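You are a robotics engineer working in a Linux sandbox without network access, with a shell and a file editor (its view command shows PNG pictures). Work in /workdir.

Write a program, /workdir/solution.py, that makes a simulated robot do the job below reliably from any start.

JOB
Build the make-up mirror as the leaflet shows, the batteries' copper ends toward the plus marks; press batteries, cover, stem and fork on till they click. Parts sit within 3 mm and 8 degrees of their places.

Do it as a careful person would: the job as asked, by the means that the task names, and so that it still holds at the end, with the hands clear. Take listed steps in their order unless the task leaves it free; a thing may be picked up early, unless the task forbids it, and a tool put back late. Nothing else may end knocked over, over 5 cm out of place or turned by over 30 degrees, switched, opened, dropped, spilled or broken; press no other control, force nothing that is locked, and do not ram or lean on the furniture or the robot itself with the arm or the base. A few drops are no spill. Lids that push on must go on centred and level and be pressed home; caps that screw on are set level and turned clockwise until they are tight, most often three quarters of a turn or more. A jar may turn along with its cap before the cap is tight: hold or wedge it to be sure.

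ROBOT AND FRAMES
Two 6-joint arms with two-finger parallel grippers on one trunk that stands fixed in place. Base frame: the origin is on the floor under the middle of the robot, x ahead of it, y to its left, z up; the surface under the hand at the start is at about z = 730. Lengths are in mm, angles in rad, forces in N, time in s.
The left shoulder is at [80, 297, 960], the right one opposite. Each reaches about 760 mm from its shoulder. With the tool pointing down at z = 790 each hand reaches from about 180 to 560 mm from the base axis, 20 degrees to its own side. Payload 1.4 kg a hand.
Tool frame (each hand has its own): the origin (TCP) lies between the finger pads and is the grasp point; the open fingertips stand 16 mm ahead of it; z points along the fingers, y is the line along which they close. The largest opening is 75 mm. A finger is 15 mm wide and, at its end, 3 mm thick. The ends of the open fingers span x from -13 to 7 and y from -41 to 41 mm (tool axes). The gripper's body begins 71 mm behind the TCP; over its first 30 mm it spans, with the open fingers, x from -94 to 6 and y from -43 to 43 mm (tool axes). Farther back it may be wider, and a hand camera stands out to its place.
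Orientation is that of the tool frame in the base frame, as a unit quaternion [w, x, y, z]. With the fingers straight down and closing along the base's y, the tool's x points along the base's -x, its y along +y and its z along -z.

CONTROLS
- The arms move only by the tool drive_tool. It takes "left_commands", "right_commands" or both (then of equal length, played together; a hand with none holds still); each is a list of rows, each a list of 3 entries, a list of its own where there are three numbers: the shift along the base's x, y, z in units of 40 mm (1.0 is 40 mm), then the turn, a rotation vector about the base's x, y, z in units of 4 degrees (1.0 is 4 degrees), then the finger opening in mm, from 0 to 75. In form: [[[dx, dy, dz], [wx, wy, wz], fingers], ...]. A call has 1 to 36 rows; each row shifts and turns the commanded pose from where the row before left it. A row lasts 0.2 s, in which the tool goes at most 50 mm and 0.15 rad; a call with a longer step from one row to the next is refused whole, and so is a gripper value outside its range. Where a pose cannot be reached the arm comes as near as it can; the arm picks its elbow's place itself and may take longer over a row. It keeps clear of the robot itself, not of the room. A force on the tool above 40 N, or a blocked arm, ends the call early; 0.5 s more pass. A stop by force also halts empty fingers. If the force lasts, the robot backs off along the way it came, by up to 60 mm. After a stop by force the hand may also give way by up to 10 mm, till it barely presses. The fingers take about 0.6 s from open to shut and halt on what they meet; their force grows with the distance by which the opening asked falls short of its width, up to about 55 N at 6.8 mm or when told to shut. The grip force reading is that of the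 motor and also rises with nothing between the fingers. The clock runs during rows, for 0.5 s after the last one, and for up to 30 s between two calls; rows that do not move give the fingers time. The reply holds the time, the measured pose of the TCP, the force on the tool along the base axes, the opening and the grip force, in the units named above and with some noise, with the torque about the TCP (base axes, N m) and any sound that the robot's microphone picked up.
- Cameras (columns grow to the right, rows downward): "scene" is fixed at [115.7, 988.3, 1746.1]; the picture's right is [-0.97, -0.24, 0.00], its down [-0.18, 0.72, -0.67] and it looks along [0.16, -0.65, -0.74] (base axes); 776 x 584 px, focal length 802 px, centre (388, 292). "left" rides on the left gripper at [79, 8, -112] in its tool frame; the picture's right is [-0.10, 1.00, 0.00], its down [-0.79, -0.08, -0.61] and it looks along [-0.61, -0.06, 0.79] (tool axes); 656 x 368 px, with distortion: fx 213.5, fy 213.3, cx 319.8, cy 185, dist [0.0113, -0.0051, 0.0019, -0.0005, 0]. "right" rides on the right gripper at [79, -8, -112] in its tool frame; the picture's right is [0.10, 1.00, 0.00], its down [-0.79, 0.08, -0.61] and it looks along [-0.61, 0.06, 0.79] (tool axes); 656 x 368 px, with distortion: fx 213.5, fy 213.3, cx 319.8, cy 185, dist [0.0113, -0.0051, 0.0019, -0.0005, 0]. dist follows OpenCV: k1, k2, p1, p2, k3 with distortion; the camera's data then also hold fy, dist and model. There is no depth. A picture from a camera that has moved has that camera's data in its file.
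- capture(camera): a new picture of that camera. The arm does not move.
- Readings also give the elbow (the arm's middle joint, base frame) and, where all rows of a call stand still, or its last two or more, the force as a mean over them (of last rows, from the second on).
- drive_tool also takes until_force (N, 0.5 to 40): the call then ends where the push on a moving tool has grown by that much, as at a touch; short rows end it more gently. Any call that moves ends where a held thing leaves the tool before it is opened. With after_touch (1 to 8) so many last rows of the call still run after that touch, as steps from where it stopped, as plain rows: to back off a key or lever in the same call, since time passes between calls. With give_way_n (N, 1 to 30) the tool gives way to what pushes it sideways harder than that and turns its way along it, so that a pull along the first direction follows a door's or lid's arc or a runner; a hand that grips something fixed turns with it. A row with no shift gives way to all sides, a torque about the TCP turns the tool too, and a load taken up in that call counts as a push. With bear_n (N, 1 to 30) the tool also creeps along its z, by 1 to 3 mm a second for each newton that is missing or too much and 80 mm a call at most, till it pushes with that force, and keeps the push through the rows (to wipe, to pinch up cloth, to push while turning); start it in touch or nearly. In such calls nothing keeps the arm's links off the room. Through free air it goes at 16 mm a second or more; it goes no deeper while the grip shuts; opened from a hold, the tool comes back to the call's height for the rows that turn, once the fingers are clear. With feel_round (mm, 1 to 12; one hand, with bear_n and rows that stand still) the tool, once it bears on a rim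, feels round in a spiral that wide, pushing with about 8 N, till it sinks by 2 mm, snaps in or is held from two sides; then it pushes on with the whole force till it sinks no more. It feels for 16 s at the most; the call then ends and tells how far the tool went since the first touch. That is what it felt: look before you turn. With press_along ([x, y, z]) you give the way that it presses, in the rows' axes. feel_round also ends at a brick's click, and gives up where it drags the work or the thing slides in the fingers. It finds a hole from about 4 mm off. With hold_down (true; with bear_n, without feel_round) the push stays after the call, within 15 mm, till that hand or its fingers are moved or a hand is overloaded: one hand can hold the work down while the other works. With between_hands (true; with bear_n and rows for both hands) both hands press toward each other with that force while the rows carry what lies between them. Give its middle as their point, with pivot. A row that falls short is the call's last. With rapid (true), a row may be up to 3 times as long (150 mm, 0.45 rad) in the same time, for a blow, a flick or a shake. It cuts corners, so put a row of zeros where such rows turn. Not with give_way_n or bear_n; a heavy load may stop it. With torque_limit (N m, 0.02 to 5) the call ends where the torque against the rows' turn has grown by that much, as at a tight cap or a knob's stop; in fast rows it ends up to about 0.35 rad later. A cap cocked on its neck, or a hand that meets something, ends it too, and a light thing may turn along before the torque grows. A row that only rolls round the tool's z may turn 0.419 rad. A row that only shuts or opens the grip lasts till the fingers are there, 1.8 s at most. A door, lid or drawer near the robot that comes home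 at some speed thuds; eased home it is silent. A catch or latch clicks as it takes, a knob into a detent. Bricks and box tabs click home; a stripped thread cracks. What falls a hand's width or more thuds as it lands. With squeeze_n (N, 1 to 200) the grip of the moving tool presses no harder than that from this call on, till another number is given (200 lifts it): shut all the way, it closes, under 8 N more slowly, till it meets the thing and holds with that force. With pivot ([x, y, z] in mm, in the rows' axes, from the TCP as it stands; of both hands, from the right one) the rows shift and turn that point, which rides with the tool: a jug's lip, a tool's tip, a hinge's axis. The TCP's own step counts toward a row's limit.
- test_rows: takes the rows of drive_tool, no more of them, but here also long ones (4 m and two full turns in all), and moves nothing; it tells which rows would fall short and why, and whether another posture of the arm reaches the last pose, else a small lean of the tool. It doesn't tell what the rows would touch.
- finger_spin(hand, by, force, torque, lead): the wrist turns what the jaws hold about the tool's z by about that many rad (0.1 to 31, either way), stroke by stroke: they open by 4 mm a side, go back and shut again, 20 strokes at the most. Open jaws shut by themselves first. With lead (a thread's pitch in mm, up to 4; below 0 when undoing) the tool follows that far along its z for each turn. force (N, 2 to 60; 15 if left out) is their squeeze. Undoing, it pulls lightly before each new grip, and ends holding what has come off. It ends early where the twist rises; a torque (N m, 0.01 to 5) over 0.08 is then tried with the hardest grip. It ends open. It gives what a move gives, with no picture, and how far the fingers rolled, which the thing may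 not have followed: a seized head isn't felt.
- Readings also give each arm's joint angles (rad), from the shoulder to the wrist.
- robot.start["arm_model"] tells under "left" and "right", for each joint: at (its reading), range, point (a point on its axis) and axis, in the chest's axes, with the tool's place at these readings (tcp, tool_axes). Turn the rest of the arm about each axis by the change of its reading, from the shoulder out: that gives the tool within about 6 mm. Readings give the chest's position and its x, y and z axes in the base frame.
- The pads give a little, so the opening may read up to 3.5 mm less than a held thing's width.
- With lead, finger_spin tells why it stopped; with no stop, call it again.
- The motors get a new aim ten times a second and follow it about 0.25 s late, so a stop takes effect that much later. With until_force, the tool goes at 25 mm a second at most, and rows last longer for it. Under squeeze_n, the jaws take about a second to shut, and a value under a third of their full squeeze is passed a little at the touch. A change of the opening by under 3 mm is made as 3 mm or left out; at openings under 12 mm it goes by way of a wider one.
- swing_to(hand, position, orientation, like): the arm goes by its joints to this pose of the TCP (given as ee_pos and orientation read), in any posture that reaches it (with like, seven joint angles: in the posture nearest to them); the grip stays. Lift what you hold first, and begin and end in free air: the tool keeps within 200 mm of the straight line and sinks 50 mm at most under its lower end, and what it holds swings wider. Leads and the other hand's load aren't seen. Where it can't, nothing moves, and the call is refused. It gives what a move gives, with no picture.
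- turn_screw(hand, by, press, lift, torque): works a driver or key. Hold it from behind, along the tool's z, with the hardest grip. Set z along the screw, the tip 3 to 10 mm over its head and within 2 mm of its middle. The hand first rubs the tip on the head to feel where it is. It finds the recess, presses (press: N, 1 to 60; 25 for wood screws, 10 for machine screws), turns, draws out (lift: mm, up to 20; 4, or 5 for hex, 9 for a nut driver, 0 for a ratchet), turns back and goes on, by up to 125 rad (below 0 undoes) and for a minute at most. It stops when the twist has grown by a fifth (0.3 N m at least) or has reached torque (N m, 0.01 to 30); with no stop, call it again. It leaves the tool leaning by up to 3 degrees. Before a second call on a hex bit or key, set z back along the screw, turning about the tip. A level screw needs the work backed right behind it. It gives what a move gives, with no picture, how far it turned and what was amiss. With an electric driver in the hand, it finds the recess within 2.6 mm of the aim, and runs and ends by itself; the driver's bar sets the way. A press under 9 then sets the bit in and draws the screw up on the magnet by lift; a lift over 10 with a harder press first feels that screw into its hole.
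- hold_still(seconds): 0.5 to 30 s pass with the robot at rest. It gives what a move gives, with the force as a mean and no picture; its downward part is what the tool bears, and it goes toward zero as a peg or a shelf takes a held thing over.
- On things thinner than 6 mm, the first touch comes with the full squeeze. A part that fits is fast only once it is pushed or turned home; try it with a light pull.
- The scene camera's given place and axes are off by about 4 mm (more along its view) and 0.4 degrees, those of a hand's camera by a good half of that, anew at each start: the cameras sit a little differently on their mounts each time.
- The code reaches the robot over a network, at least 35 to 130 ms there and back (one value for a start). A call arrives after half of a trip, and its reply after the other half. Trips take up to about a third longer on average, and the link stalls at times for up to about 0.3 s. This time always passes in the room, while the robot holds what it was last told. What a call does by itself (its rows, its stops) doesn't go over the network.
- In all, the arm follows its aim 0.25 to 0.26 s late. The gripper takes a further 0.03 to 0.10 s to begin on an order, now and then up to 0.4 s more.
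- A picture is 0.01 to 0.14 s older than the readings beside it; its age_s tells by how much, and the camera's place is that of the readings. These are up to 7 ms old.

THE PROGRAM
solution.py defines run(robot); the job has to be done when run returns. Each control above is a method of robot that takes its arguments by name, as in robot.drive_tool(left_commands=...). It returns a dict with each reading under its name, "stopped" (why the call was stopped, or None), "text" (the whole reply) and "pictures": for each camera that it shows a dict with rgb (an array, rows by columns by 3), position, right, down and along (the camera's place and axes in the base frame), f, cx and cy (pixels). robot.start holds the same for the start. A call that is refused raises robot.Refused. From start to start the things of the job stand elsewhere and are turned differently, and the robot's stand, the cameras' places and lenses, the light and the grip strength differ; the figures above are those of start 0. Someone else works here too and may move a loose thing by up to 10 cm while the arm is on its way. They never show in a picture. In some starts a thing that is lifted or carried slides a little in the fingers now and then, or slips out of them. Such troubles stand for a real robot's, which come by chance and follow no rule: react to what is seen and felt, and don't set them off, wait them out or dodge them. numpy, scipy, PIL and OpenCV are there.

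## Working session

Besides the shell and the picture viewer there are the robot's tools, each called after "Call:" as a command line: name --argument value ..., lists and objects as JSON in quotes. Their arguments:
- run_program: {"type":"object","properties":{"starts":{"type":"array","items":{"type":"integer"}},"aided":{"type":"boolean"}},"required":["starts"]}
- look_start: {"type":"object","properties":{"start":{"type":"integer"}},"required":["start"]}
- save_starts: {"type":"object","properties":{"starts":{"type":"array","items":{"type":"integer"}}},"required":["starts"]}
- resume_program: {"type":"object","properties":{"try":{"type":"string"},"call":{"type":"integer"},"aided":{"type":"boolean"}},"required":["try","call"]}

Start 0 reads:
time_s: 0.0
left_ee_pos: [295.5, 263.3, 959.8]
left_orientation: [0.0, 0.003, 1.0, 0.004]
left_contact_force: [-0.8, 0.3, 0.0]
left_moment: [-0.02, 0.02, 0.04]
left_finger_gap: 75.0
left_finger_force: 0.1
left_joint angles: [0.136, 0.044, 0.0, 1.861, 1.239, 1.58, 0.131]
left_elbow: [91.0, 295.9, 1224.0]
right_ee_pos: [269.0, 1.1, 961.5]
right_orientation: [-0.004, -0.01, 1.0, 0.005]
right_contact_force: [0.6, -0.4, 0.2]
right_moment: [-0.01, -0.01, 0.0]
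right_finger_gap: 75.0
right_finger_force: 0.0
right_joint angles: [0.869, 0.478, 0.0, 1.306, 1.356, 1.557, 0.848]
right_elbow: [151.0, -192.0, 1193.8]
chest position: [-0.0, -0.0, 959.8]
chest axes: [[1.0, 0.0, 0.0], [0.0, 1.0, 0.0], [0.0, 0.0, 1.0]]
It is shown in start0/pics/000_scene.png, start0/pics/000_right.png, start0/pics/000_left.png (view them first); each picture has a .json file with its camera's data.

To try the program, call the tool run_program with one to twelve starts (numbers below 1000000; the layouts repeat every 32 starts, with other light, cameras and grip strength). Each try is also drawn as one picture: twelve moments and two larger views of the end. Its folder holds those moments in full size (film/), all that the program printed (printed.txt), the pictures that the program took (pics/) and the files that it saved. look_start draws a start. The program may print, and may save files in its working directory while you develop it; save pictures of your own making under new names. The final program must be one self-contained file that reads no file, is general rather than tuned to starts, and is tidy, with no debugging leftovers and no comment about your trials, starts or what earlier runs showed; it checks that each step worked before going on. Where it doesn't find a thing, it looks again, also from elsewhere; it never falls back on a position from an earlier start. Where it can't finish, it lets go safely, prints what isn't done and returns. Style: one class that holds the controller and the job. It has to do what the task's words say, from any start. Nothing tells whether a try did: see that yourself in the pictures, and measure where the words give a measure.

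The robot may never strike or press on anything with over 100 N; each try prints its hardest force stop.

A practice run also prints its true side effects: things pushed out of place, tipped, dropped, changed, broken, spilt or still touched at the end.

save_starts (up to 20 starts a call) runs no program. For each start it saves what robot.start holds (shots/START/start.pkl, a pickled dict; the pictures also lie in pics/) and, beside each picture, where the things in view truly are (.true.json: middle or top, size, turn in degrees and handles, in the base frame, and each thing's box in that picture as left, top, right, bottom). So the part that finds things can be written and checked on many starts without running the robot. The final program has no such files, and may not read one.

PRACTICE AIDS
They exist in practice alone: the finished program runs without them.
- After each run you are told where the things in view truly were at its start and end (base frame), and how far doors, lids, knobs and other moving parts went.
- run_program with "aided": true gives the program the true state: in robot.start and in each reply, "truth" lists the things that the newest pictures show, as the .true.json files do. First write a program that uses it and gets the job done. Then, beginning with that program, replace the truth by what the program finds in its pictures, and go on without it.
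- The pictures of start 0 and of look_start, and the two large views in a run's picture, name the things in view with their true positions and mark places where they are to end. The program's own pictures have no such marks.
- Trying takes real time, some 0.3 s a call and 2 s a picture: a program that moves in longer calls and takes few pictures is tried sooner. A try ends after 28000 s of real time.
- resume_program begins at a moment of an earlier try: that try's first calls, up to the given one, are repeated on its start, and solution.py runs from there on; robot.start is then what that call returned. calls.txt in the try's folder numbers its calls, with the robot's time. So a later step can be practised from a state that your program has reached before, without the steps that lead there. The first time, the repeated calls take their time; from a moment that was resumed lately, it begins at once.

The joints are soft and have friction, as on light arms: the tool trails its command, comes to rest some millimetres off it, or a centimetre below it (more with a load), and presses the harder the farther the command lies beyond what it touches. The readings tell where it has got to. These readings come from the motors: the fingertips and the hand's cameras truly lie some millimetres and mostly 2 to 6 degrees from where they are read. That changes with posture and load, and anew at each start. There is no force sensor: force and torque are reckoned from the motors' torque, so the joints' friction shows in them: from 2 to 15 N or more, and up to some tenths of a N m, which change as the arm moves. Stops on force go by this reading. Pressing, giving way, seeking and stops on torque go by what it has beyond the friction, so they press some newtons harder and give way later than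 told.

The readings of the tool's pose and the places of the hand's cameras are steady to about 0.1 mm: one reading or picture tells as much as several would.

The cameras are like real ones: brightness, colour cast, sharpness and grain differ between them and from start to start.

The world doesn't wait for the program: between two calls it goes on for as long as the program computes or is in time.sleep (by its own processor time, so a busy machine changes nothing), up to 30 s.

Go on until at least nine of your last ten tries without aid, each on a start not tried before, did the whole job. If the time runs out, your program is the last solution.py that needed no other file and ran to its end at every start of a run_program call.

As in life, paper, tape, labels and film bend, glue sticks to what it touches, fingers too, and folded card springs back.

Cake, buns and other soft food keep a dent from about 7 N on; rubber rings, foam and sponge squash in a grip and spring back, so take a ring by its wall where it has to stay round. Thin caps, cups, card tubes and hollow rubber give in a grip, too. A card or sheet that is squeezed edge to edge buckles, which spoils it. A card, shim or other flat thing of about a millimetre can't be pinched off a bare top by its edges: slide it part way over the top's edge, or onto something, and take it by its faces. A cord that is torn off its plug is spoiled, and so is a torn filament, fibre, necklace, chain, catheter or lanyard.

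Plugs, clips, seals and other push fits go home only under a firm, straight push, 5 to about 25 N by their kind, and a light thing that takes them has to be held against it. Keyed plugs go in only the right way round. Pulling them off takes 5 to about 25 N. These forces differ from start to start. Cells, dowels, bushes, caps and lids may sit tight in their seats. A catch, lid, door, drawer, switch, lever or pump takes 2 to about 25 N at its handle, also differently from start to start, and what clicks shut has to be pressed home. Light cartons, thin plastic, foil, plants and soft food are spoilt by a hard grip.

```bash
cd /workdir; ls -laR . | head -50; cat start0/pics/*.json; nproc; free -g; python3 -c "import numpy, scipy, cv2, PIL; print(numpy.__version__, scipy.__version__, cv2.__version__, PIL.__version__)"
```

```text
.:
total 16
drwxr-xr-x  4 agent agent 4096 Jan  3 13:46 .
drwxr-xr-x 22 root  root  4096 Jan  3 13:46 ..
drwxr-xr-x  2 agent agent 4096 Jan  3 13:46 pics
drwxr-xr-x  3 agent agent 4096 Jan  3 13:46 start0

./pics:
total 8
drwxr-xr-x 2 agent agent 4096 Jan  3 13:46 .
drwxr-xr-x 4 agent agent 4096 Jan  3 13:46 ..

./start0:
total 12
drwxr-xr-x 3 agent agent 4096 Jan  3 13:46 .
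drwxr-xr-x 4 agent agent 4096 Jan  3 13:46 ..
drwxr-xr-x 2 agent agent 4096 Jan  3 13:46 pics

./start0/pics:
total 1408
drwxr-xr-x 2 agent agent   4096 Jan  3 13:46 .
drwxr-xr-x 3 agent agent   4096 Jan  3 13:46 ..
-rw-r--r-- 1 agent agent    274 Jan  1  1970 000_left.json
-rw-r--r-- 1 agent agent 330663 Jan  1  1970 000_left.png
-rw-r--r-- 1 agent agent    273 Jan  1  1970 000_right.json
-rw-r--r-- 1 agent agent 330306 Jan  1  1970 000_right.png
-rw-r--r-- 1 agent agent    197 Jan  1  1970 000_scene.json
-rw-r--r-- 1 agent agent 753907 Jan  1  1970 000_scene.png
{"position": [217.0, 269.8, 1071.9], "right": [0.103, 0.9946, 0.0088], "down": [0.7866, -0.0869, 0.6113], "along": [0.6088, -0.056, -0.7914], "f": 213.5, "cx": 319.8, "cy": 185.0, "fy": 213.3, "dist": [0.0113, -0.0051, 0.0019, -0.0005, 0], "model": "radial", "age_s": 0.045}{"position": [190.2, -10.2, 1073.7], "right": [-0.1174, 0.993, 0.011], "down": [0.7908, 0.0868, 0.6059], "along": [0.6007, 0.0799, -0.7954], "f": 213.5, "cx": 319.8, "cy": 185.0, "fy": 213.3, "dist": [0.0113, -0.0051, 0.0019, -0.0005, 0], "model": "radial", "age_s": 0.025}{"position": [115.7, 988.3, 1746.1], "right": [-0.9703, -0.2421, 0.0], "down": [-0.1802, 0.7223, -0.6677], "along": [0.1616, -0.6478, -0.7445], "f": 802.3, "cx": 388.0, "cy": 292.0, "age_s": 0.045}2
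               total        used        free      shared  buff/cache   available
Mem:               3           0           3           0           0           3
Swap:              0           0           0
2.3.5 1.16.1 4.12.0 12.3.0
```

View /workdir/start0/pics/000_scene.png

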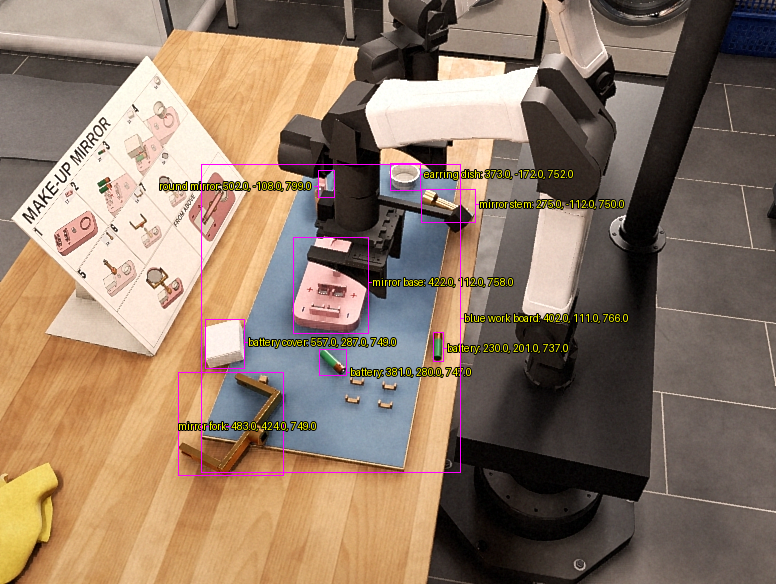

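View /workdir/start0/pics/000_right.png

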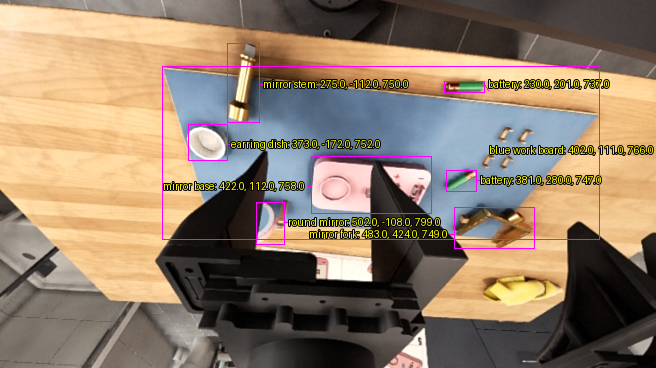

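View /workdir/start0/pics/000_left.png

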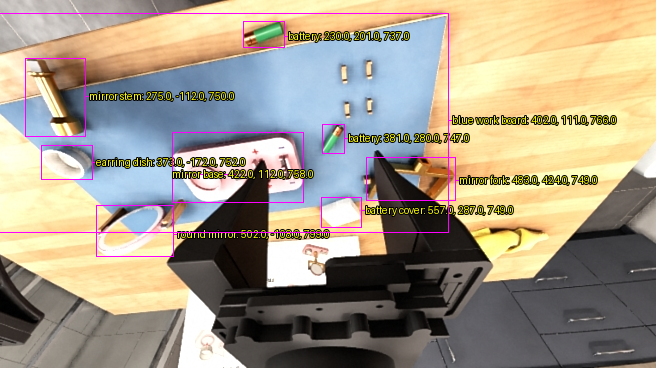

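Call:
save_starts --starts '[0,1,2,3,4,5,6,7,8,9,10,11,12,13,14,15]'

```text
shots/0: start.pkl, pics/000_scene.true.json, pics/000_right.true.json, pics/000_left.true.json
shots/1: start.pkl, pics/000_scene.true.json, pics/000_right.true.json, pics/000_left.true.json
shots/2: start.pkl, pics/000_scene.true.json, pics/000_right.true.json, pics/000_left.true.json
shots/3: start.pkl, pics/000_scene.true.json, pics/000_right.true.json, pics/000_left.true.json
shots/4: start.pkl, pics/000_scene.true.json, pics/000_right.true.json, pics/000_left.true.json
shots/5: start.pkl, pics/000_scene.true.json, pics/000_right.true.json, pics/000_left.true.json
shots/6: start.pkl, pics/000_scene.true.json, pics/000_right.true.json, pics/000_left.true.json
shots/7: start.pkl, pics/000_scene.true.json, pics/000_right.true.json, pics/000_left.true.json
shots/8: start.pkl, pics/000_scene.true.json, pics/000_right.true.json, pics/000_left.true.json
shots/9: start.pkl, pics/000_scene.true.json, pics/000_right.true.json, pics/000_left.true.json
shots/10: start.pkl, pics/000_scene.true.json, pics/000_right.true.json, pics/000_left.true.json
shots/11: start.pkl, pics/000_scene.true.json, pics/000_right.true.json, pics/000_left.true.json
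shots/12: start.pkl, pics/000_scene.true.json, pics/000_right.true.json, pics/000_left.true.json
shots/13: start.pkl, pics/000_scene.true.json, pics/000_right.true.json, pics/000_left.true.json
shots/14: start.pkl, pics/000_scene.true.json, pics/000_right.true.json, pics/000_left.true.json
shots/15: start.pkl, pics/000_scene.true.json, pics/000_right.true.json, pics/000_left.true.json
```

Call:
look_start --start 1

```text
time_s: 0.0
left_ee_pos: [325.4, 220.1, 960.0]
left_orientation: [-0.004, 0.004, 1.0, -0.005]
left_contact_force: [0.9, 0.0, -0.3]
left_moment: [-0.01, 0.01, -0.02]
left_finger_gap: 74.9
left_finger_force: 0.1
left_joint angles: [0.246, 0.187, 0.0, 1.702, 1.258, 1.559, 0.239]
left_elbow: [127.2, 283.0, 1219.1]
right_ee_pos: [287.4, -422.6, 957.1]
right_orientation: [-0.008, 0.006, 1.0, -0.003]
right_contact_force: [-0.2, 0.2, 0.5]
right_moment: [0.02, 0.0, -0.01]
right_finger_gap: 74.9
right_finger_force: 0.0
right_joint angles: [-0.419, 0.113, 0.0, 1.798, 1.241, 1.583, -0.407]
right_elbow: [106.0, -320.1, 1222.1]
chest position: [-0.0, 0.0, 960.1]
chest axes: [[1.0, 0.0, 0.0], [0.0, 1.0, 0.0], [0.0, 0.0, 1.0]]
pictures: runs/002_start1/pics/000_scene.png, runs/002_start1/pics/000_right.png, runs/002_start1/pics/000_left.png
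```

Call:
save_starts --starts '[16,17,18,19,20,21,22,23,24,25,26,27,28,29,30,31]'

```text
shots/16: start.pkl, pics/000_scene.true.json, pics/000_right.true.json, pics/000_left.true.json
shots/17: start.pkl, pics/000_scene.true.json, pics/000_right.true.json, pics/000_left.true.json
shots/18: start.pkl, pics/000_scene.true.json, pics/000_right.true.json, pics/000_left.true.json
shots/19: start.pkl, pics/000_scene.true.json, pics/000_right.true.json, pics/000_left.true.json
shots/20: start.pkl, pics/000_scene.true.json, pics/000_right.true.json, pics/000_left.true.json
shots/21: start.pkl, pics/000_scene.true.json, pics/000_right.true.json, pics/000_left.true.json
shots/22: start.pkl, pics/000_scene.true.json, pics/000_right.true.json, pics/000_left.true.json
shots/23: start.pkl, pics/000_scene.true.json, pics/000_right.true.json, pics/000_left.true.json
shots/24: start.pkl, pics/000_scene.true.json, pics/000_right.true.json, pics/000_left.true.json
shots/25: start.pkl, pics/000_scene.true.json, pics/000_right.true.json, pics/000_left.true.json
shots/26: start.pkl, pics/000_scene.true.json, pics/000_right.true.json, pics/000_left.true.json
shots/27: start.pkl, pics/000_scene.true.json, pics/000_right.true.json, pics/000_left.true.json
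shots/28: start.pkl, pics/000_scene.true.json, pics/000_right.true.json, pics/000_left.true.json
shots/29: start.pkl, pics/000_scene.true.json, pics/000_right.true.json, pics/000_left.true.json
shots/30: start.pkl, pics/000_scene.true.json, pics/000_right.true.json, pics/000_left.true.json
shots/31: start.pkl, pics/000_scene.true.json, pics/000_right.true.json, pics/000_left.true.json
```

```bash
cd /workdir; ls -R shots/0 runs; cat shots/0/pics/000_scene.true.json; echo; cat shots/0/pics/000_left.true.json; python3 -c "
import pickle
d=pickle.load(open('shots/0/start.pkl','rb'))
for k,v in d.items():
    if k=='pictures':
        for c,p in v.items():
            print(c,{a:(b.shape if hasattr(b,'shape') and a=='rgb' else b) for a,b in p.items()})
    else: print(k,repr(v))
"
```

```text
runs:
002_start1

runs/002_start1:
pics

runs/002_start1/pics:
000_left.json
000_left.png
000_right.json
000_right.png
000_scene.json
000_scene.png

shots/0:
pics
start.pkl

shots/0/pics:
000_left.json
000_left.png
000_left.true.json
000_right.json
000_right.png
000_right.true.json
000_scene.json
000_scene.png
000_scene.true.json
{"time_s": 0.0, "things": [{"name": "earring dish", "centre": [373.0, -172.0, 752.0], "size": [57.0, 57.0, 24.0], "yaw": 54.0, "tilt": 0, "foot_top_z": [740.0, 764.0], "box": [390, 163, 420, 190]}, {"name": "round mirror", "centre": [502.0, -108.0, 799.0], "size": [142.0, 14.0, 112.0], "yaw": -86.0, "tilt": 0, "foot_top_z": [743.0, 855.0], "box": [318, 170, 334, 197]}, {"name": "battery", "centre": [230.0, 201.0, 737.0], "size": [50.0, 14.0, 14.0], "yaw": -80.0, "tilt": 9, "foot_top_z": [729.0, 745.0], "box": [433, 332, 443, 361]}, {"name": "battery", "centre": [381.0, 280.0, 747.0], "size": [50.0, 14.0, 14.0], "yaw": 146.0, "tilt": 9, "foot_top_z": [739.0, 755.0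], "box": [319, 349, 346, 375]}, {"name": "battery cover", "centre": [557.0, 287.0, 749.0], "size": [67.0, 55.0, 24.0], "yaw": 114.0, "tilt": 11, "foot_top_z": [730.0, 768.0], "box": [205, 319, 244, 368]}, {"name": "mirror stem", "centre": [275.0, -112.0, 750.0], "size": [30.0, 30.0, 99.0], "yaw": 122.0, "tilt": 99, "foot_top_z": [725.0, 774.0], "box": [421, 189, 475, 222]}, {"name": "mirror fork", "centre": [483.0, 424.0, 749.0], "size": [144.0, 26.0, 100.0], "yaw": 74.0, "tilt": 96, "foot_top_z": [726.0, 773.0], "box": [178, 372, 283, 475]}, {"name": "mirror base", "centre": [422.0, 112.0, 758.0], "size": [210.0, 110.0, 37.0], "yaw": -86.0, "tilt": 0, "foot_top_z": [740.0, 777.0], "box": [293, 237, 368, 333]}, {"name": "blue work board", "centre": [402.0, 111.0, 766.0], "size": [660.0, 300.0, 72.0], "yaw": -86.0, "tilt": 0, "foot_top_z": [730.0, 802.0], "box": [201, 164, 460, 472]}]}
{"time_s": 0.0, "things": [{"name": "earring dish", "centre": [373.0, -172.0, 752.0], "size": [57.0, 57.0, 24.0], "yaw": 54.0, "tilt": 0, "foot_top_z": [740.0, 764.0], "box": [41, 145, 92, 179]}, {"name": "round mirror", "centre": [502.0, -108.0, 799.0], "size": [142.0, 14.0, 112.0], "yaw": -86.0, "tilt": 0, "foot_top_z": [743.0, 855.0], "box": [96, 205, 173, 256]}, {"name": "battery", "centre": [230.0, 201.0, 737.0], "size": [50.0, 14.0, 14.0], "yaw": -80.0, "tilt": 9, "foot_top_z": [729.0, 745.0], "box": [243, 21, 284, 47]}, {"name": "battery", "centre": [381.0, 280.0, 747.0], "size": [50.0, 14.0, 14.0], "yaw": 146.0, "tilt": 9, "foot_top_z": [739.0, 755.0], "box": [322, 124, 344, 153]}, {"name": "battery cover", "centre": [557.0, 287.0, 749.0], "size": [67.0, 55.0, 24.0], "yaw": 114.0, "tilt": 11, "foot_top_z": [730.0, 768.0], "box": [321, 197, 361, 227]}, {"name": "mirror stem", "centre":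 [275.0, -112.0, 750.0], "size": [30.0, 30.0, 99.0], "yaw": 122.0, "tilt": 99, "foot_top_z": [725.0, 774.0], "box": [25, 58, 85, 136]}, {"name": "mirror fork", "centre": [483.0, 424.0, 749.0], "size": [144.0, 26.0, 100.0], "yaw": 74.0, "tilt": 96, "foot_top_z": [726.0, 773.0], "box": [366, 157, 455, 200]}, {"name": "mirror base", "centre": [422.0, 112.0, 758.0], "size": [210.0, 110.0, 37.0], "yaw": -86.0, "tilt": 0, "foot_top_z": [740.0, 777.0], "box": [172, 132, 303, 202]}, {"name": "blue work board", "centre": [402.0, 111.0, 766.0], "size": [660.0, 300.0, 72.0], "yaw": -86.0, "tilt": 0, "foot_top_z": [730.0, 802.0], "box": [-9, 13, 448, 232]}]}stopped None
text 'time_s: 0.0\nleft_ee_pos: [295.5, 263.3, 959.8]\nleft_orientation: [0.0, 0.003, 1.0, 0.004]\nleft_contact_force: [-0.8, 0.3, 0.0]\nleft_moment: [-0.02, 0.02, 0.04]\nleft_finger_gap: 75.0\nleft_finger_force: 0.1\nleft_joint angles: [0.136, 0.044, 0.0, 1.861, 1.239, 1.58, 0.131]\nleft_elbow: [91.0, 295.9, 1224.0]\nright_ee_pos: [269.0, 1.1, 961.5]\nright_orientation: [-0.004, -0.01, 1.0, 0.005]\nright_contact_force: [0.6, -0.4, 0.2]\nright_moment: [-0.01, -0.01, 0.0]\nright_finger_gap: 75.0\nright_finger_force: 0.0\nright_joint angles: [0.869, 0.478, 0.0, 1.306, 1.356, 1.557, 0.848]\nright_elbow: [151.0, -192.0, 1193.8]\nchest position: [-0.0, -0.0, 959.8]\nchest axes: [[1.0, 0.0, 0.0], [0.0, 1.0, 0.0], [0.0, 0.0, 1.0]]'
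time_s 0.0
left_ee_pos [295.5, 263.3, 959.8]
left_orientation [0.0, 0.003, 1.0, 0.004]
left_contact_force [-0.8, 0.3, 0.0]
left_moment [-0.02, 0.02, 0.04]
left_finger_gap 75.0
left_finger_force 0.1
left_joint angles [0.136, 0.044, 0.0, 1.861, 1.239, 1.58, 0.131]
left_elbow [91.0, 295.9, 1224.0]
right_ee_pos [269.0, 1.1, 961.5]
right_orientation [-0.004, -0.01, 1.0, 0.005]
right_contact_force [0.6, -0.4, 0.2]
right_moment [-0.01, -0.01, 0.0]
right_finger_gap 75.0
right_finger_force 0.0
right_joint angles [0.869, 0.478, 0.0, 1.306, 1.356, 1.557, 0.848]
right_elbow [151.0, -192.0, 1193.8]
chest position [-0.0, -0.0, 959.8]
chest axes [[1.0, 0.0, 0.0], [0.0, 1.0, 0.0], [0.0, 0.0, 1.0]]
scene {'position': array([ 115.7,  988.3, 1746.1]), 'right': array([-0.9703, -0.2421,  0.    ]), 'down': array([-0.1802,  0.7223, -0.6677]), 'along': array([ 0.1616, -0.6478, -0.7445]), 'f': 802.3, 'cx': 388.0, 'cy': 292.0, 'age_s': 0.045, 'rgb': (584, 776, 3)}
right {'position': array([ 190.2,  -10.2, 1073.7]), 'right': array([-0.1174,  0.993 ,  0.011 ]), 'down': array([0.7908, 0.0868, 0.6059]), 'along': array([ 0.6007,  0.0799, -0.7954]), 'f': 213.5, 'cx': 319.8, 'cy': 185.0, 'fy': 213.3, 'dist': array([ 0.0113, -0.0051,  0.0019, -0.0005,  0.    ]), 'model': 'radial', 'age_s': 0.025, 'rgb': (368, 656, 3)}
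left {'position': array([ 217. ,  269.8, 1071.9]), 'right': array([0.103 , 0.9946, 0.0088]), 'down': array([ 0.7866, -0.0869,  0.6113]), 'along': array([ 0.6088, -0.056 , -0.7914]), 'f': 213.5, 'cx': 319.8, 'cy': 185.0, 'fy': 213.3, 'dist': array([ 0.0113, -0.0051,  0.0019, -0.0005,  0.    ]), 'model': 'radial', 'age_s': 0.045, 'rgb': (368, 656, 3)}
arm_model {'left': {'at': [0.13683, 0.04294, 0.00017, 1.86122, 1.23866, 1.57952, 0.13107], 'range': [[-2.58309, 3.01942], [-1.53589, 2.05949], [0.0, 0.0], [0.03491, 3.05433], [-1.53589, 1.53589], [0.03491, 3.10669], [-2.05949, 2.05949]], 'point': [[60.0, 300.0, -40.9], [79.8, 297.2, 0.0], [79.8, 297.2, 0.0], [91.0, 295.7, 263.8], [339.8, 261.4, 240.3], [378.9, 256.1, 166.2], [339.7, 261.8, 131.0]], 'axis': [[0.0, 0.0, -1.0], [0.1364, 0.9907, 0.0], [0.0, 0.0, 0.0], [0.1364, 0.9907, 0.0], [0.1364, 0.9907, 0.0], [0.9907, -0.1364, -0.0012], [0.0, -0.0089, 1.0]], 'slides': [False, False, False, False, False, False, False], 'tcp': [295.7, 263.2, 0.0], 'tool_axes': [[-1.0, 0.0058, 0.0], [0.0058, 0.9999, 0.0089], [0.0, 0.0089, -1.0]]}, 'right': {'at': [0.8683, 0.4777, 0.0, 1.30586, 1.3563, 1.55736, 0.8484], 'range': [[-2.58309, 3.01942], [-1.53589, 2.05949], [0.0, 0.0], [0.03491, 3.05433], [-1.53589, 1.53589], [0.03491, 3.10669], [-2.05949, 2.05949]], 'point': [[60.0, -300.0, -40.9], [72.9, -284.7, 0.0], [72.9, -284.7, 0.0], [151.3, -192.1, 234.4], [314.2, 0.4, 241.3], [339.8, 30.6, 167.4], [314.0, 0.8, 132.0]], 'axis': [[0.0, 0.0, 1.0], [-0.7633, 0.6461, 0.0], [0.0, 0.0, 0.0], [-0.7633, 0.6461, 0.0], [-0.7633, 0.6461, 0.0], [-0.6461, -0.7633, -0.0017], [-0.0091, 0.0099, -0.9999]], 'slides': [False, False, False, False, False, False, False], 'tcp': [268.8, 1.2, 1.5], 'tool_axes': [[-0.9998, -0.0201, 0.0089], [-0.02, 0.9998, 0.0101],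 [-0.0091, 0.0099, -0.9999]]}}
```

View /workdir/runs/002_start1/pics/000_scene.png

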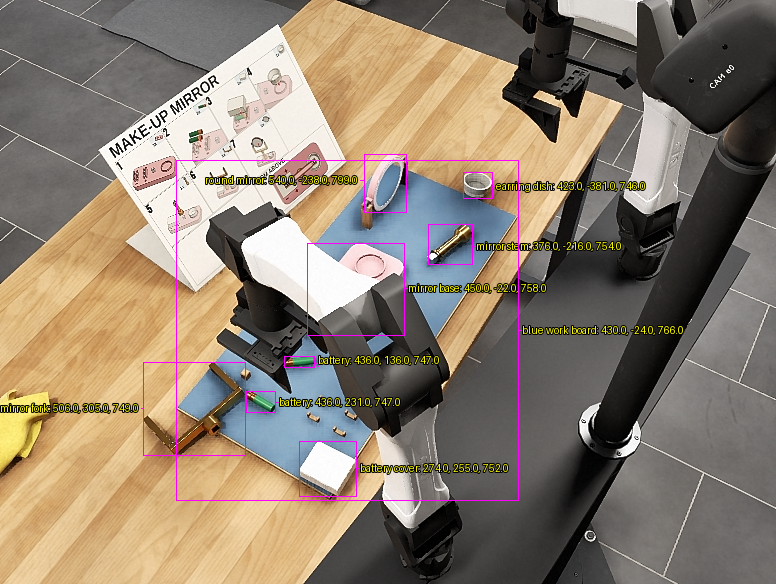

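```bash
cd /workdir; cat > tab.py <<'E'
import json,pickle,numpy as np
for s in range(32):
    T={}
    for c in ('scene','left','right'):
        for t in json.load(open(f'shots/{s}/pics/000_{c}.true.json'))['things']:
            T[(t['name'],tuple(t['centre']))]=t
    d=pickle.load(open(f'shots/{s}/start.pkl','rb'))
    print('---',s,d['left_ee_pos'],d['right_ee_pos'],d['pictures']['scene']['position'],d['chest position'])
    for k in sorted(T):
        t=T[k]; print('   ',t['name'].ljust(16),t['centre'],t['size'],t['yaw'],t['tilt'],t['foot_top_z'],{a:b for a,b in t.items() if a not in('name','centre','size','yaw','tilt','foot_top_z','box')} or '')
E
python3 tab.py | head -200
```

```text
--- 0 [295.5, 263.3, 959.8] [269.0, 1.1, 961.5] [ 115.7  988.3 1746.1] [-0.0, -0.0, 959.8]
    battery          [230.0, 201.0, 737.0] [50.0, 14.0, 14.0] -80.0 9 [729.0, 745.0] 
    battery          [381.0, 280.0, 747.0] [50.0, 14.0, 14.0] 146.0 9 [739.0, 755.0] 
    battery cover    [557.0, 287.0, 749.0] [67.0, 55.0, 24.0] 114.0 11 [730.0, 768.0] 
    blue work board  [402.0, 111.0, 766.0] [660.0, 300.0, 72.0] -86.0 0 [730.0, 802.0] 
    earring dish     [373.0, -172.0, 752.0] [57.0, 57.0, 24.0] 54.0 0 [740.0, 764.0] 
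    mirror base      [422.0, 112.0, 758.0] [210.0, 110.0, 37.0] -86.0 0 [740.0, 777.0] 
    mirror fork      [483.0, 424.0, 749.0] [144.0, 26.0, 100.0] 74.0 96 [726.0, 773.0] 
    mirror stem      [275.0, -112.0, 750.0] [30.0, 30.0, 99.0] 122.0 99 [725.0, 774.0] 
    round mirror     [502.0, -108.0, 799.0] [142.0, 14.0, 112.0] -86.0 0 [743.0, 855.0] 
--- 1 [325.4, 220.1, 960.0] [287.4, -422.6, 957.1] [-106.   597.7 1902.8] [-0.0, 0.0, 960.1]
    battery          [436.0, 136.0, 747.0] [50.0, 14.0, 14.0] 44.0 9 [739.0, 755.0] 
    battery          [436.0, 231.0, 747.0] [50.0, 14.0, 14.0] 6.0 9 [739.0, 755.0] 
    battery cover    [274.0, 255.0, 752.0] [67.0, 55.0, 24.0] 9.0 0 [740.0, 764.0] 
    blue work board  [430.0, -24.0, 766.0] [660.0, 300.0, 72.0] -84.0 0 [730.0, 802.0] 
    earring dish     [423.0, -381.0, 746.0] [57.0, 57.0, 24.0] -29.0 10 [727.0, 765.0] 
    mirror base      [450.0, -22.0, 758.0] [210.0, 110.0, 37.0] -84.0 0 [740.0, 777.0] 
    mirror fork      [506.0, 305.0, 749.0] [144.0, 26.0, 100.0] 82.0 96 [726.0, 773.0] 
    mirror stem      [376.0, -216.0, 754.0] [30.0, 30.0, 99.0] 0.0 92 [735.0, 773.0] 
    round mirror     [540.0, -238.0, 799.0] [142.0, 14.0, 112.0] -84.0 0 [743.0, 855.0] 
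--- 2 [352.0, 362.1, 960.5] [312.9, -359.3, 956.6] [  94.7  -23.3 1781.4] [-0.0, 0.1, 959.9]
    battery          [209.0, 253.0, 747.0] [50.0, 14.0, 14.0] 17.0 9 [739.0, 755.0] 
    battery          [468.0, 133.0, 747.0] [50.0, 14.0, 14.0] 41.0 9 [739.0, 755.0] 
    battery cover    [260.0, 339.0, 752.0] [67.0, 55.0, 24.0] -176.0 0 [740.0, 764.0] 
    blue work board  [355.0, 70.0, 766.0] [660.0, 300.0, 72.0] -89.0 0 [730.0, 802.0] 
    earring dish     [262.0, -217.0, 752.0] [57.0, 57.0, 24.0] 79.0 0 [740.0, 764.0] 
    mirror base      [375.0, 70.0, 758.0] [210.0, 110.0, 37.0] -89.0 0 [740.0, 777.0] 
    mirror fork      [487.0, 315.0, 749.0] [144.0, 26.0, 100.0] -15.0 96 [726.0, 773.0] 
    mirror stem      [385.0, -149.0, 754.0] [30.0, 30.0, 99.0] 70.0 92 [735.0, 773.0] 
    round mirror     [445.0, -153.0, 799.0] [142.0, 14.0, 112.0] -89.0 0 [743.0, 855.0] 
--- 3 [314.3, 241.6, 960.0] [313.8, -107.0, 960.4] [   76.4 -1252.6  1986.5] [0.1, -0.1, 960.1]
    battery          [302.0, 363.0, 747.0] [50.0, 14.0, 14.0] -108.0 9 [739.0, 755.0] 
    battery          [502.0, 151.0, 747.0] [50.0, 14.0, 14.0] 95.0 9 [739.0, 755.0] 
    battery cover    [260.0, 94.0, 752.0] [67.0, 55.0, 24.0] -179.0 0 [740.0, 764.0] 
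    blue work board  [392.0, 48.0, 766.0] [660.0, 300.0, 72.0] -84.0 0 [730.0, 802.0] 
    earring dish     [280.0, -259.0, 752.0] [57.0, 57.0, 24.0] -34.0 0 [740.0, 764.0] 
    mirror base      [412.0, 51.0, 758.0] [210.0, 110.0, 37.0] -84.0 0 [740.0, 777.0] 
    mirror fork      [479.0, 261.0, 751.0] [144.0, 26.0, 100.0] 139.0 94 [732.0, 769.0] 
    mirror stem      [247.0, -143.0, 749.0] [30.0, 30.0, 99.0] -137.0 100 [722.0, 775.0] 
    round mirror     [502.0, -166.0, 799.0] [142.0, 14.0, 112.0] -84.0 0 [743.0, 855.0] 
--- 4 [256.9, 302.3, 1014.0] [311.8, -367.0, 957.3] [-102.7  978.9 2196.8] [0.0, -0.1, 960.2]
    battery          [323.0, 345.0, 747.0] [50.0, 14.0, 14.0] -179.0 9 [739.0, 755.0] 
    battery          [336.0, 183.0, 747.0] [50.0, 14.0, 14.0] -20.0 9 [739.0, 755.0] 
    battery cover    [466.0, 365.0, 752.0] [67.0, 55.0, 24.0] -179.0 0 [740.0, 764.0] 
    blue work board  [465.0, 106.0, 766.0] [660.0, 300.0, 72.0] -87.0 0 [730.0, 802.0] 
    earring dish     [427.0, -185.0, 752.0] [57.0, 57.0, 24.0] -70.0 0 [740.0, 764.0] 
    mirror base      [485.0, 107.0, 758.0] [210.0, 110.0, 37.0] -87.0 0 [740.0, 777.0] 
    mirror fork      [591.0, 392.0, 751.0] [144.0, 26.0, 100.0] -58.0 81 [723.0, 778.0] 
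    mirror stem      [514.0, -111.0, 754.0] [30.0, 30.0, 99.0] -19.0 92 [735.0, 773.0] 
    round mirror     [560.0, -115.0, 799.0] [142.0, 14.0, 112.0] -87.0 0 [743.0, 855.0] 
--- 5 [261.5, 466.2, 958.4] [310.9, -114.5, 960.5] [ 335.7 -648.4 1574.7] [0.0, -0.1, 960.0]
    battery          [511.0, 131.0, 747.0] [50.0, 14.0, 14.0] -168.0 9 [739.0, 755.0] 
    battery          [587.0, 32.0, 747.0] [50.0, 14.0, 14.0] -66.0 9 [739.0, 755.0] 
    battery cover    [347.0, 9.0, 752.0] [67.0, 55.0, 24.0] 113.0 0 [740.0, 764.0] 
    blue work board  [469.0, -30.0, 766.0] [660.0, 300.0, 72.0] -87.0 0 [730.0, 802.0] 
    earring dish     [390.0, -326.0, 752.0] [57.0, 57.0, 24.0] 154.0 0 [740.0, 764.0] 
    mirror base      [489.0, -29.0, 758.0] [210.0, 110.0, 37.0] -87.0 0 [740.0, 777.0] 
    mirror fork      [543.0, 244.0, 750.0] [144.0, 26.0, 100.0] 99.0 95 [729.0, 771.0] 
    mirror stem      [353.0, -177.0, 754.0] [30.0, 30.0, 99.0] 8.0 92 [735.0, 774.0] 
    round mirror     [564.0, -251.0, 799.0] [142.0, 14.0, 112.0] -87.0 0 [743.0, 855.0] 
--- 6 [271.9, 447.7, 958.3] [294.5, -154.8, 989.0] [ 459.2  626.1 1604.9] [-0.0, -0.1, 960.0]
    battery          [548.0, 116.0, 747.0] [50.0, 14.0, 14.0] -52.0 9 [739.0, 755.0] 
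    battery          [665.0, -24.0, 744.0] [50.0, 14.0, 14.0] -180.0 21 [729.0, 760.0] 
    battery cover    [372.0, 151.0, 751.0] [67.0, 55.0, 24.0] 32.0 13 [730.0, 773.0] 
    blue work board  [503.0, -74.0, 766.0] [660.0, 300.0, 72.0] -96.0 0 [730.0, 802.0] 
    earring dish     [408.0, -415.0, 747.0] [57.0, 57.0, 24.0] 115.0 14 [726.0, 768.0] 
    mirror base      [523.0, -76.0, 758.0] [210.0, 110.0, 37.0] -96.0 0 [740.0, 777.0] 
    mirror fork      [538.0, 182.0, 751.0] [144.0, 26.0, 100.0] 55.0 93 [736.0, 767.0] 
    mirror stem      [372.0, -105.0, 754.0] [30.0, 30.0, 99.0] 35.0 92 [735.0, 773.0] 
    round mirror     [565.0, -306.0, 799.0] [142.0, 14.0, 112.0] -96.0 0 [743.0, 855.0] 
--- 7 [342.2, 195.6, 960.2] [271.4, -452.6, 958.4] [-118.2  985.6 2099.4] [0.1, -0.1, 960.1]
    battery          [529.0, 173.0, 747.0] [50.0, 14.0, 14.0] 61.0 9 [739.0, 755.0] 
    battery          [561.0, 27.0, 747.0] [50.0, 14.0, 14.0] 67.0 9 [739.0, 755.0] 
    battery cover    [265.0, 192.0, 749.0] [67.0, 55.0, 24.0] -4.0 11 [730.0, 768.0] 
    blue work board  [457.0, -42.0, 766.0] [660.0, 300.0, 72.0] -84.0 0 [730.0, 802.0] 
    earring dish     [471.0, -295.0, 752.0] [57.0, 57.0, 24.0] 22.0 0 [740.0, 764.0] 
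    mirror base      [477.0, -40.0, 758.0] [210.0, 110.0, 37.0] -84.0 0 [740.0, 777.0] 
    mirror fork      [323.0, 68.0, 749.0] [144.0, 26.0, 100.0] -5.0 96 [726.0, 773.0] 
    mirror stem      [431.0, -235.0, 754.0] [30.0, 30.0, 99.0] -5.0 92 [735.0, 773.0] 
    round mirror     [567.0, -257.0, 799.0] [142.0, 14.0, 112.0] -84.0 0 [743.0, 855.0] 
--- 8 [316.7, 237.9, 1008.2] [296.7, -400.4, 958.8] [ -82.5 -998.2 2177.6] [-0.1, -0.1, 959.9]
    battery          [262.0, 144.0, 737.0] [50.0, 14.0, 14.0] -88.0 9 [729.0, 745.0] 
    battery          [555.0, 184.0, 747.0] [50.0, 14.0, 14.0] -17.0 9 [739.0, 755.0] 
    battery cover    [321.0, 200.0, 752.0] [67.0, 55.0, 24.0] -84.0 0 [740.0, 764.0] 
    blue work board  [426.0, 99.0, 766.0] [660.0, 300.0, 72.0] -84.0 0 [730.0, 802.0] 
    earring dish     [295.0, -201.0, 749.0] [57.0, 57.0, 24.0] -69.0 19 [726.0, 772.0] 
    mirror base      [446.0, 101.0, 758.0] [210.0, 110.0, 37.0] -84.0 0 [740.0, 777.0] 
    mirror fork      [388.0, 284.0, 751.0] [144.0, 26.0, 100.0] -65.0 93 [736.0, 767.0] 
    mirror stem      [689.0, -31.0, 744.0] [30.0, 30.0, 99.0] 34.0 92 [722.0, 766.0] 
    round mirror     [533.0, -116.0, 799.0] [142.0, 14.0, 112.0] -84.0 0 [743.0, 855.0] 
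--- 9 [301.6, 146.0, 985.2] [349.9, -179.1, 960.6] [ 212.7 -101.2 1831.6] [-0.1, 0.0, 960.0]
    battery          [195.0, 125.0, 737.0] [50.0, 14.0, 14.0] 127.0 63 [727.0, 746.0] 
    battery          [377.0, 155.0, 747.0] [50.0, 14.0, 14.0] 179.0 9 [739.0, 755.0] 
    battery cover    [270.0, -14.0, 752.0] [67.0, 55.0, 24.0] -73.0 0 [740.0, 764.0] 
    blue work board  [401.0, -73.0, 766.0] [660.0, 300.0, 72.0] -89.0 0 [730.0, 802.0] 
    earring dish     [346.0, -416.0, 748.0] [57.0, 57.0, 24.0] -28.0 17 [725.0, 771.0] 
    mirror base      [421.0, -73.0, 758.0] [210.0, 110.0, 37.0] -89.0 0 [740.0, 777.0] 
    mirror fork      [287.0, 244.0, 746.0] [144.0, 26.0, 100.0] -24.0 90 [726.0, 766.0] 
    mirror stem      [517.0, -126.0, 754.0] [30.0, 30.0, 99.0] 137.0 92 [735.0, 773.0] 
    round mirror     [491.0, -297.0, 799.0] [142.0, 14.0, 112.0] -89.0 0 [743.0, 855.0] 
--- 10 [261.8, 463.1, 1019.5] [264.0, -463.0, 958.5] [-535.  1439.8 2293.2] [0.1, -0.0, 959.9]
    battery          [393.0, 231.0, 747.0] [50.0, 14.0, 14.0] 166.0 9 [739.0, 755.0] 
    battery          [628.0, 133.0, 737.0] [50.0, 14.0, 14.0] 93.0 9 [729.0, 745.0] 
    battery cover    [295.0, 51.0, 750.0] [67.0, 55.0, 24.0] 166.0 13 [730.0, 770.0] 
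    earring dish     [365.0, -375.0, 747.0] [57.0, 57.0, 24.0] 81.0 14 [728.0, 766.0] 
    mirror fork      [508.0, 121.0, 751.0] [144.0, 26.0, 100.0] -35.0 93 [736.0, 767.0] 
    mirror stem      [400.0, -272.0, 754.0] [30.0, 30.0, 99.0] -38.0 92 [735.0, 773.0] 
    round mirror     [509.0, -264.0, 799.0] [142.0, 14.0, 112.0] -95.0 0 [743.0, 855.0] 
--- 11 [349.1, 184.5, 960.6] [265.1, -65.4, 988.6] [ 140.1 -791.7 1387.8] [-0.1, -0.1, 959.9]
    battery          [478.0, 205.0, 747.0] [50.0, 14.0, 14.0] -91.0 9 [739.0, 755.0] 
    battery          [559.0, 57.0, 737.0] [50.0, 14.0, 14.0] 50.0 171 [729.0, 745.0] 
    battery cover    [218.0, 78.0, 752.0] [67.0, 55.0, 24.0] 80.0 0 [740.0, 764.0] 
    blue work board  [370.0, -32.0, 766.0] [660.0, 300.0, 72.0] -87.0 0 [730.0, 802.0] 
    earring dish     [232.0, -310.0, 751.0] [57.0, 57.0, 24.0] -121.0 26 [723.0, 779.0] 
    make-up mirror leaflet [693.0, 18.0, 863.0] [420.0, 193.0, 265.0] -76.0 0 [730.0, 995.0] 
    mirror base      [390.0, -31.0, 758.0] [210.0, 110.0, 37.0] -87.0 0 [740.0, 777.0] 
    mirror fork      [303.0, 283.0, 751.0] [144.0, 26.0, 100.0] 14.0 81 [728.0, 774.0] 
    mirror stem      [226.0, -228.0, 749.0] [30.0, 30.0, 99.0] 150.0 100 [722.0, 775.0] 
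    round mirror     [467.0, -252.0, 799.0] [142.0, 14.0, 112.0] -87.0 0 [743.0, 855.0] 
--- 12 [257.0, 472.2, 960.3] [269.7, -454.3, 1013.9] [ 402.2  759.1 1547. ] [-0.1, 0.0, 960.1]
    battery          [357.0, -3.0, 742.0] [50.0, 14.0, 14.0] -148.0 14 [730.0, 755.0] 
    battery          [383.0, 107.0, 747.0] [50.0, 14.0, 14.0] -164.0 9 [739.0, 755.0] 
    battery cover    [451.0, 273.0, 752.0] [67.0, 55.0, 24.0] -108.0 0 [740.0, 764.0] 
    earring dish     [401.0, -348.0, 752.0] [57.0, 57.0, 24.0] -70.0 0 [740.0, 764.0] 
    mirror fork      [575.0, 210.0, 751.0] [144.0, 26.0, 100.0] -67.0 93 [736.0, 767.0] 
    mirror stem      [556.0, -233.0, 754.0] [30.0, 30.0, 99.0] 102.0 92 [735.0, 773.0] 
    round mirror     [621.0, -259.0, 799.0] [142.0, 14.0, 112.0] -87.0 0 [743.0, 855.0] 
--- 13 [281.7, 182.5, 1011.8] [292.0, -415.6, 957.6] [-368.4  786.8 2211.8] [0.1, 0.1, 960.1]
    battery          [552.0, 188.0, 747.0] [50.0, 14.0, 14.0] -106.0 9 [739.0, 755.0] 
    battery          [608.0, 319.0, 737.0] [50.0, 14.0, 14.0] -55.0 9 [729.0, 745.0] 
    battery cover    [575.0, 111.0, 752.0] [67.0, 55.0, 24.0] 173.0 0 [740.0, 764.0] 
    blue work board  [437.0, 77.0, 766.0] [660.0, 300.0, 72.0] -88.0 0 [730.0, 802.0] 
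    earring dish     [352.0, -280.0, 746.0] [57.0, 57.0, 24.0] 63.0 10 [727.0, 765.0] 
    mirror base      [457.0, 78.0, 758.0] [210.0, 110.0, 37.0] -88.0 0 [740.0, 777.0] 
    mirror fork      [381.0, 398.0, 750.0] [144.0, 26.0, 100.0] -29.0 82 [724.0, 776.0] 
    mirror stem      [469.0, -101.0, 754.0] [30.0, 30.0, 99.0] -93.0 92 [735.0, 774.0] 
    round mirror     [531.0, -144.0, 799.0] [142.0, 14.0, 112.0] -88.0 0 [743.0, 855.0] 
--- 14 [307.4, 249.6, 960.0] [295.0, -404.2, 956.0] [  60.6 1048.  1537.9] [0.1, 0.0, 960.0]
    battery          [249.0, 159.0, 737.0] [50.0, 14.0, 14.0] 75.0 9 [729.0, 745.0] 
    battery          [429.0, 247.0, 747.0] [50.0, 14.0, 14.0] 127.0 9 [739.0, 755.0] 
    battery cover    [298.0, 319.0, 752.0] [67.0, 55.0, 24.0] 64.0 0 [740.0, 764.0] 
    blue work board  [397.0, 4.0, 766.0] [660.0, 300.0, 72.0] -95.0 0 [730.0, 802.0] 
    earring dish     [372.0, -245.0, 752.0] [57.0, 57.0, 24.0] 75.0 0 [740.0, 764.0] 
    mirror base      [417.0, 2.0, 758.0] [210.0, 110.0, 37.0] -95.0 0 [740.0, 777.0] 
    mirror fork      [597.0, 242.0, 747.0] [144.0, 26.0, 100.0] 96.0 100 [726.0, 769.0] 
    mirror stem      [552.0, -42.0, 749.0] [30.0, 30.0, 99.0] 84.0 100 [722.0, 775.0] 
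    round mirror     [461.0, -228.0, 799.0] [142.0, 14.0, 112.0] -95.0 0 [743.0, 855.0] 
--- 15 [312.3, 242.6, 983.7] [291.6, -422.8, 989.9] [ -614.6 -2141.1  2327.9] [-0.1, 0.1, 960.0]
    battery          [321.0, 135.0, 747.0] [50.0, 14.0, 14.0] -65.0 9 [739.0, 755.0] 
    battery          [449.0, 253.0, 747.0] [50.0, 14.0, 14.0] 157.0 9 [739.0, 755.0] 
    battery cover    [588.0, 98.0, 752.0] [67.0, 55.0, 24.0] 22.0 0 [740.0, 764.0] 
    blue work board  [451.0, 67.0, 766.0] [660.0, 300.0, 72.0] -92.0 0 [730.0, 802.0] 
    earring dish     [316.0, -205.0, 752.0] [57.0, 57.0, 24.0] -123.0 0 [740.0, 764.0] 
    mirror base      [471.0, 66.0, 758.0] [210.0, 110.0, 37.0] -92.0 0 [740.0, 777.0] 
    mirror fork      [587.0, 260.0, 750.0] [144.0, 26.0, 100.0] 134.0 96 [727.0, 772.0] 
    mirror stem      [478.0, -113.0, 754.0] [30.0, 30.0, 99.0] -7.0 92 [735.0, 773.0] 
    round mirror     [530.0, -161.0, 799.0] [142.0, 14.0, 112.0] -92.0 0 [743.0, 855.0] 
--- 16 [311.5, 119.1, 985.2] [241.5, -484.8, 1008.8] [-174.7  887.3 2046.8] [-0.1, -0.1, 959.9]
    battery          [363.0, 128.0, 747.0] [50.0, 14.0, 14.0] -97.0 9 [739.0, 755.0] 
    battery          [366.0, -9.0, 747.0] [50.0, 14.0, 14.0] -66.0 9 [739.0, 755.0] 
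    battery cover    [636.0, -91.0, 751.0] [67.0, 55.0, 24.0] -174.0 15 [730.0, 772.0] 
    blue work board  [482.0, -115.0, 766.0] [660.0, 300.0, 72.0] -92.0 0 [730.0, 802.0] 
    earring dish     [440.0, -376.0, 752.0] [57.0, 57.0, 24.0] 67.0 0 [740.0, 764.0] 
    mirror base      [502.0, -116.0, 758.0] [210.0, 110.0, 37.0] -92.0 0 [740.0, 777.0] 
    mirror fork      [563.0, 168.0, 751.0] [144.0, 26.0, 100.0] 159.0 93 [734.0, 768.0] 
    mirror stem      [357.0, -334.0, 754.0] [30.0, 30.0, 99.0] 167.0 92 [735.0, 773.0] 
    round mirror     [557.0, -344.0, 799.0] [142.0, 14.0, 112.0] -92.0 0 [743.0, 855.0] 
--- 17 [279.9, 440.3, 958.2] [244.3, -483.7, 1022.0] [ 163.1  497.5 1685.1] [0.2, -0.2, 959.9]
    battery          [380.0, 90.0, 747.0] [50.0, 14.0, 14.0] -98.0 9 [739.0, 755.0] 
    battery          [525.0, 199.0, 747.0] [50.0, 14.0, 14.0] -89.0 9 [739.0, 755.0] 
    battery cover    [599.0, -8.0, 742.0] [67.0, 55.0, 24.0] -58.0 0 [730.0, 754.0] 
    earring dish     [360.0, -337.0, 752.0] [57.0, 57.0, 24.0] -33.0 0 [740.0, 764.0] 
    mirror fork      [513.0, 80.0, 749.0] [144.0, 26.0, 100.0] -61.0 90 [736.0, 762.0] 
    mirror stem      [548.0, -129.0, 749.0] [30.0, 30.0, 99.0] 17.0 100 [722.0, 775.0] 
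    round mirror     [489.0, -293.0, 799.0] [142.0, 14.0, 112.0] -88.0 0 [743.0, 855.0] 
--- 18 [339.3, 205.9, 984.1] [319.5, -86.9, 960.5] [ 345.9   72.3 1767.7] [-0.1, -0.2, 960.0]
    battery          [385.0, 65.0, 747.0] [50.0, 14.0, 14.0] -163.0 9 [739.0, 755.0] 
    battery          [614.0, 209.0, 747.0] [50.0, 14.0, 14.0] -127.0 9 [739.0, 755.0] 
    battery cover    [473.0, 130.0, 752.0] [67.0, 55.0, 24.0] -160.0 0 [740.0, 764.0] 
    blue work board  [493.0, -36.0, 766.0] [660.0, 300.0, 72.0] -86.0 0 [730.0, 802.0] 
    earring dish     [463.0, -310.0, 752.0] [57.0, 57.0, 24.0] -105.0 0 [740.0, 764.0] 
    mirror base      [513.0, -34.0, 758.0] [210.0, 110.0, 37.0] -86.0 0 [740.0, 777.0] 
    mirror fork      [507.0, 258.0, 751.0] [144.0, 26.0, 100.0] 23.0 93 [736.0, 767.0] 
    mirror stem      [356.0, -202.0, 750.0] [30.0, 30.0, 99.0] -140.0 84 [730.0, 770.0] 
    round mirror     [594.0, -254.0, 799.0] [142.0, 14.0, 112.0] -86.0 0 [743.0, 855.0] 
--- 19 [349.2, 186.1, 960.6] [277.8, -439.7, 958.0] [ -931.7 -2051.3  2246. ] [0.0, 0.1, 960.1]
    battery          [286.0, 185.0, 737.0] [50.0, 14.0, 14.0] -44.0 153 [727.0, 746.0] 
    battery          [443.0, 307.0, 747.0] [50.0, 14.0, 14.0] -63.0 9 [739.0, 755.0] 
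    battery cover    [646.0, 83.0, 748.0] [67.0, 55.0, 24.0] 93.0 12 [730.0, 767.0] 
    blue work board  [470.0, -2.0, 766.0] [660.0, 300.0, 72.0] -96.0 0 [730.0, 802.0] 
    earring dish     [586.0, -283.0, 752.0] [57.0, 57.0, 24.0] 13.0 0 [740.0, 764.0] 
    mirror base      [490.0, -4.0, 758.0] [210.0, 110.0, 37.0] -96.0 0 [740.0, 777.0] 
    mirror fork      [560.0, 258.0, 751.0] [144.0, 26.0, 100.0] -59.0 93 [736.0, 767.0] 
    mirror stem      [488.0, -153.0, 754.0] [30.0, 30.0, 99.0] -67.0 92 [735.0, 774.0] 
    round mirror     [533.0, -234.0, 799.0] [142.0, 14.0, 112.0] -96.0 0 [743.0, 855.0] 
--- 20 [344.3, 193.3, 960.3] [277.3, -442.3, 987.9] [ -84.7  667.3 1799.3] [0.0, -0.1, 959.9]
    battery          [371.0, 247.0, 742.0] [50.0, 14.0, 14.0] 32.0 167 [730.0, 755.0] 
    battery          [704.0, 161.0, 744.0] [50.0, 14.0, 14.0] -166.0 20 [729.0, 759.0] 
    battery cover    [389.0, 69.0, 750.0] [67.0, 55.0, 24.0] 164.0 11 [730.0, 769.0] 
    blue work board  [556.0, -9.0, 766.0] [660.0, 300.0, 72.0] -86.0 0 [730.0, 802.0] Exception ignored on flushing sys.stdout:
BrokenPipeError: [Errno 32] Broken pipe
```

```bash
cd /workdir; cat > mont.py <<'E'
import cv2,numpy as np,sys
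def mont(files,cols,scale=1.0,labels=None):
    ims=[cv2.imread(f) if isinstance(f,str) else f for f in files]
    ims=[cv2.resize(i,None,fx=scale,fy=scale,interpolation=cv2.INTER_AREA if scale<1 else cv2.INTER_CUBIC) for i in ims]
    h=max(i.shape[0] for i in ims);w=max(i.shape[1] for i in ims)
    rows=(len(ims)+cols-1)//cols
    out=np.zeros((rows*h,cols*w,3),np.uint8)
    for k,i in enumerate(ims):
        r,c=divmod(k,cols); out[r*h:r*h+i.shape[0],c*w:c*w+i.shape[1]]=i
        if labels: cv2.putText(out,str(labels[k]),(c*w+4,r*h+16),0,0.5,(0,0,255),2)
    return out
E
mkdir -p v; python3 -c "
from mont import *
for a in range(0,32,8):
    cv2.imwrite(f'v/sc{a}.png',mont([f'shots/{s}/pics/000_scene.png' for s in range(a,a+8)],3,0.8,list(range(a,a+8))))
"
```

```text
(no output)
```

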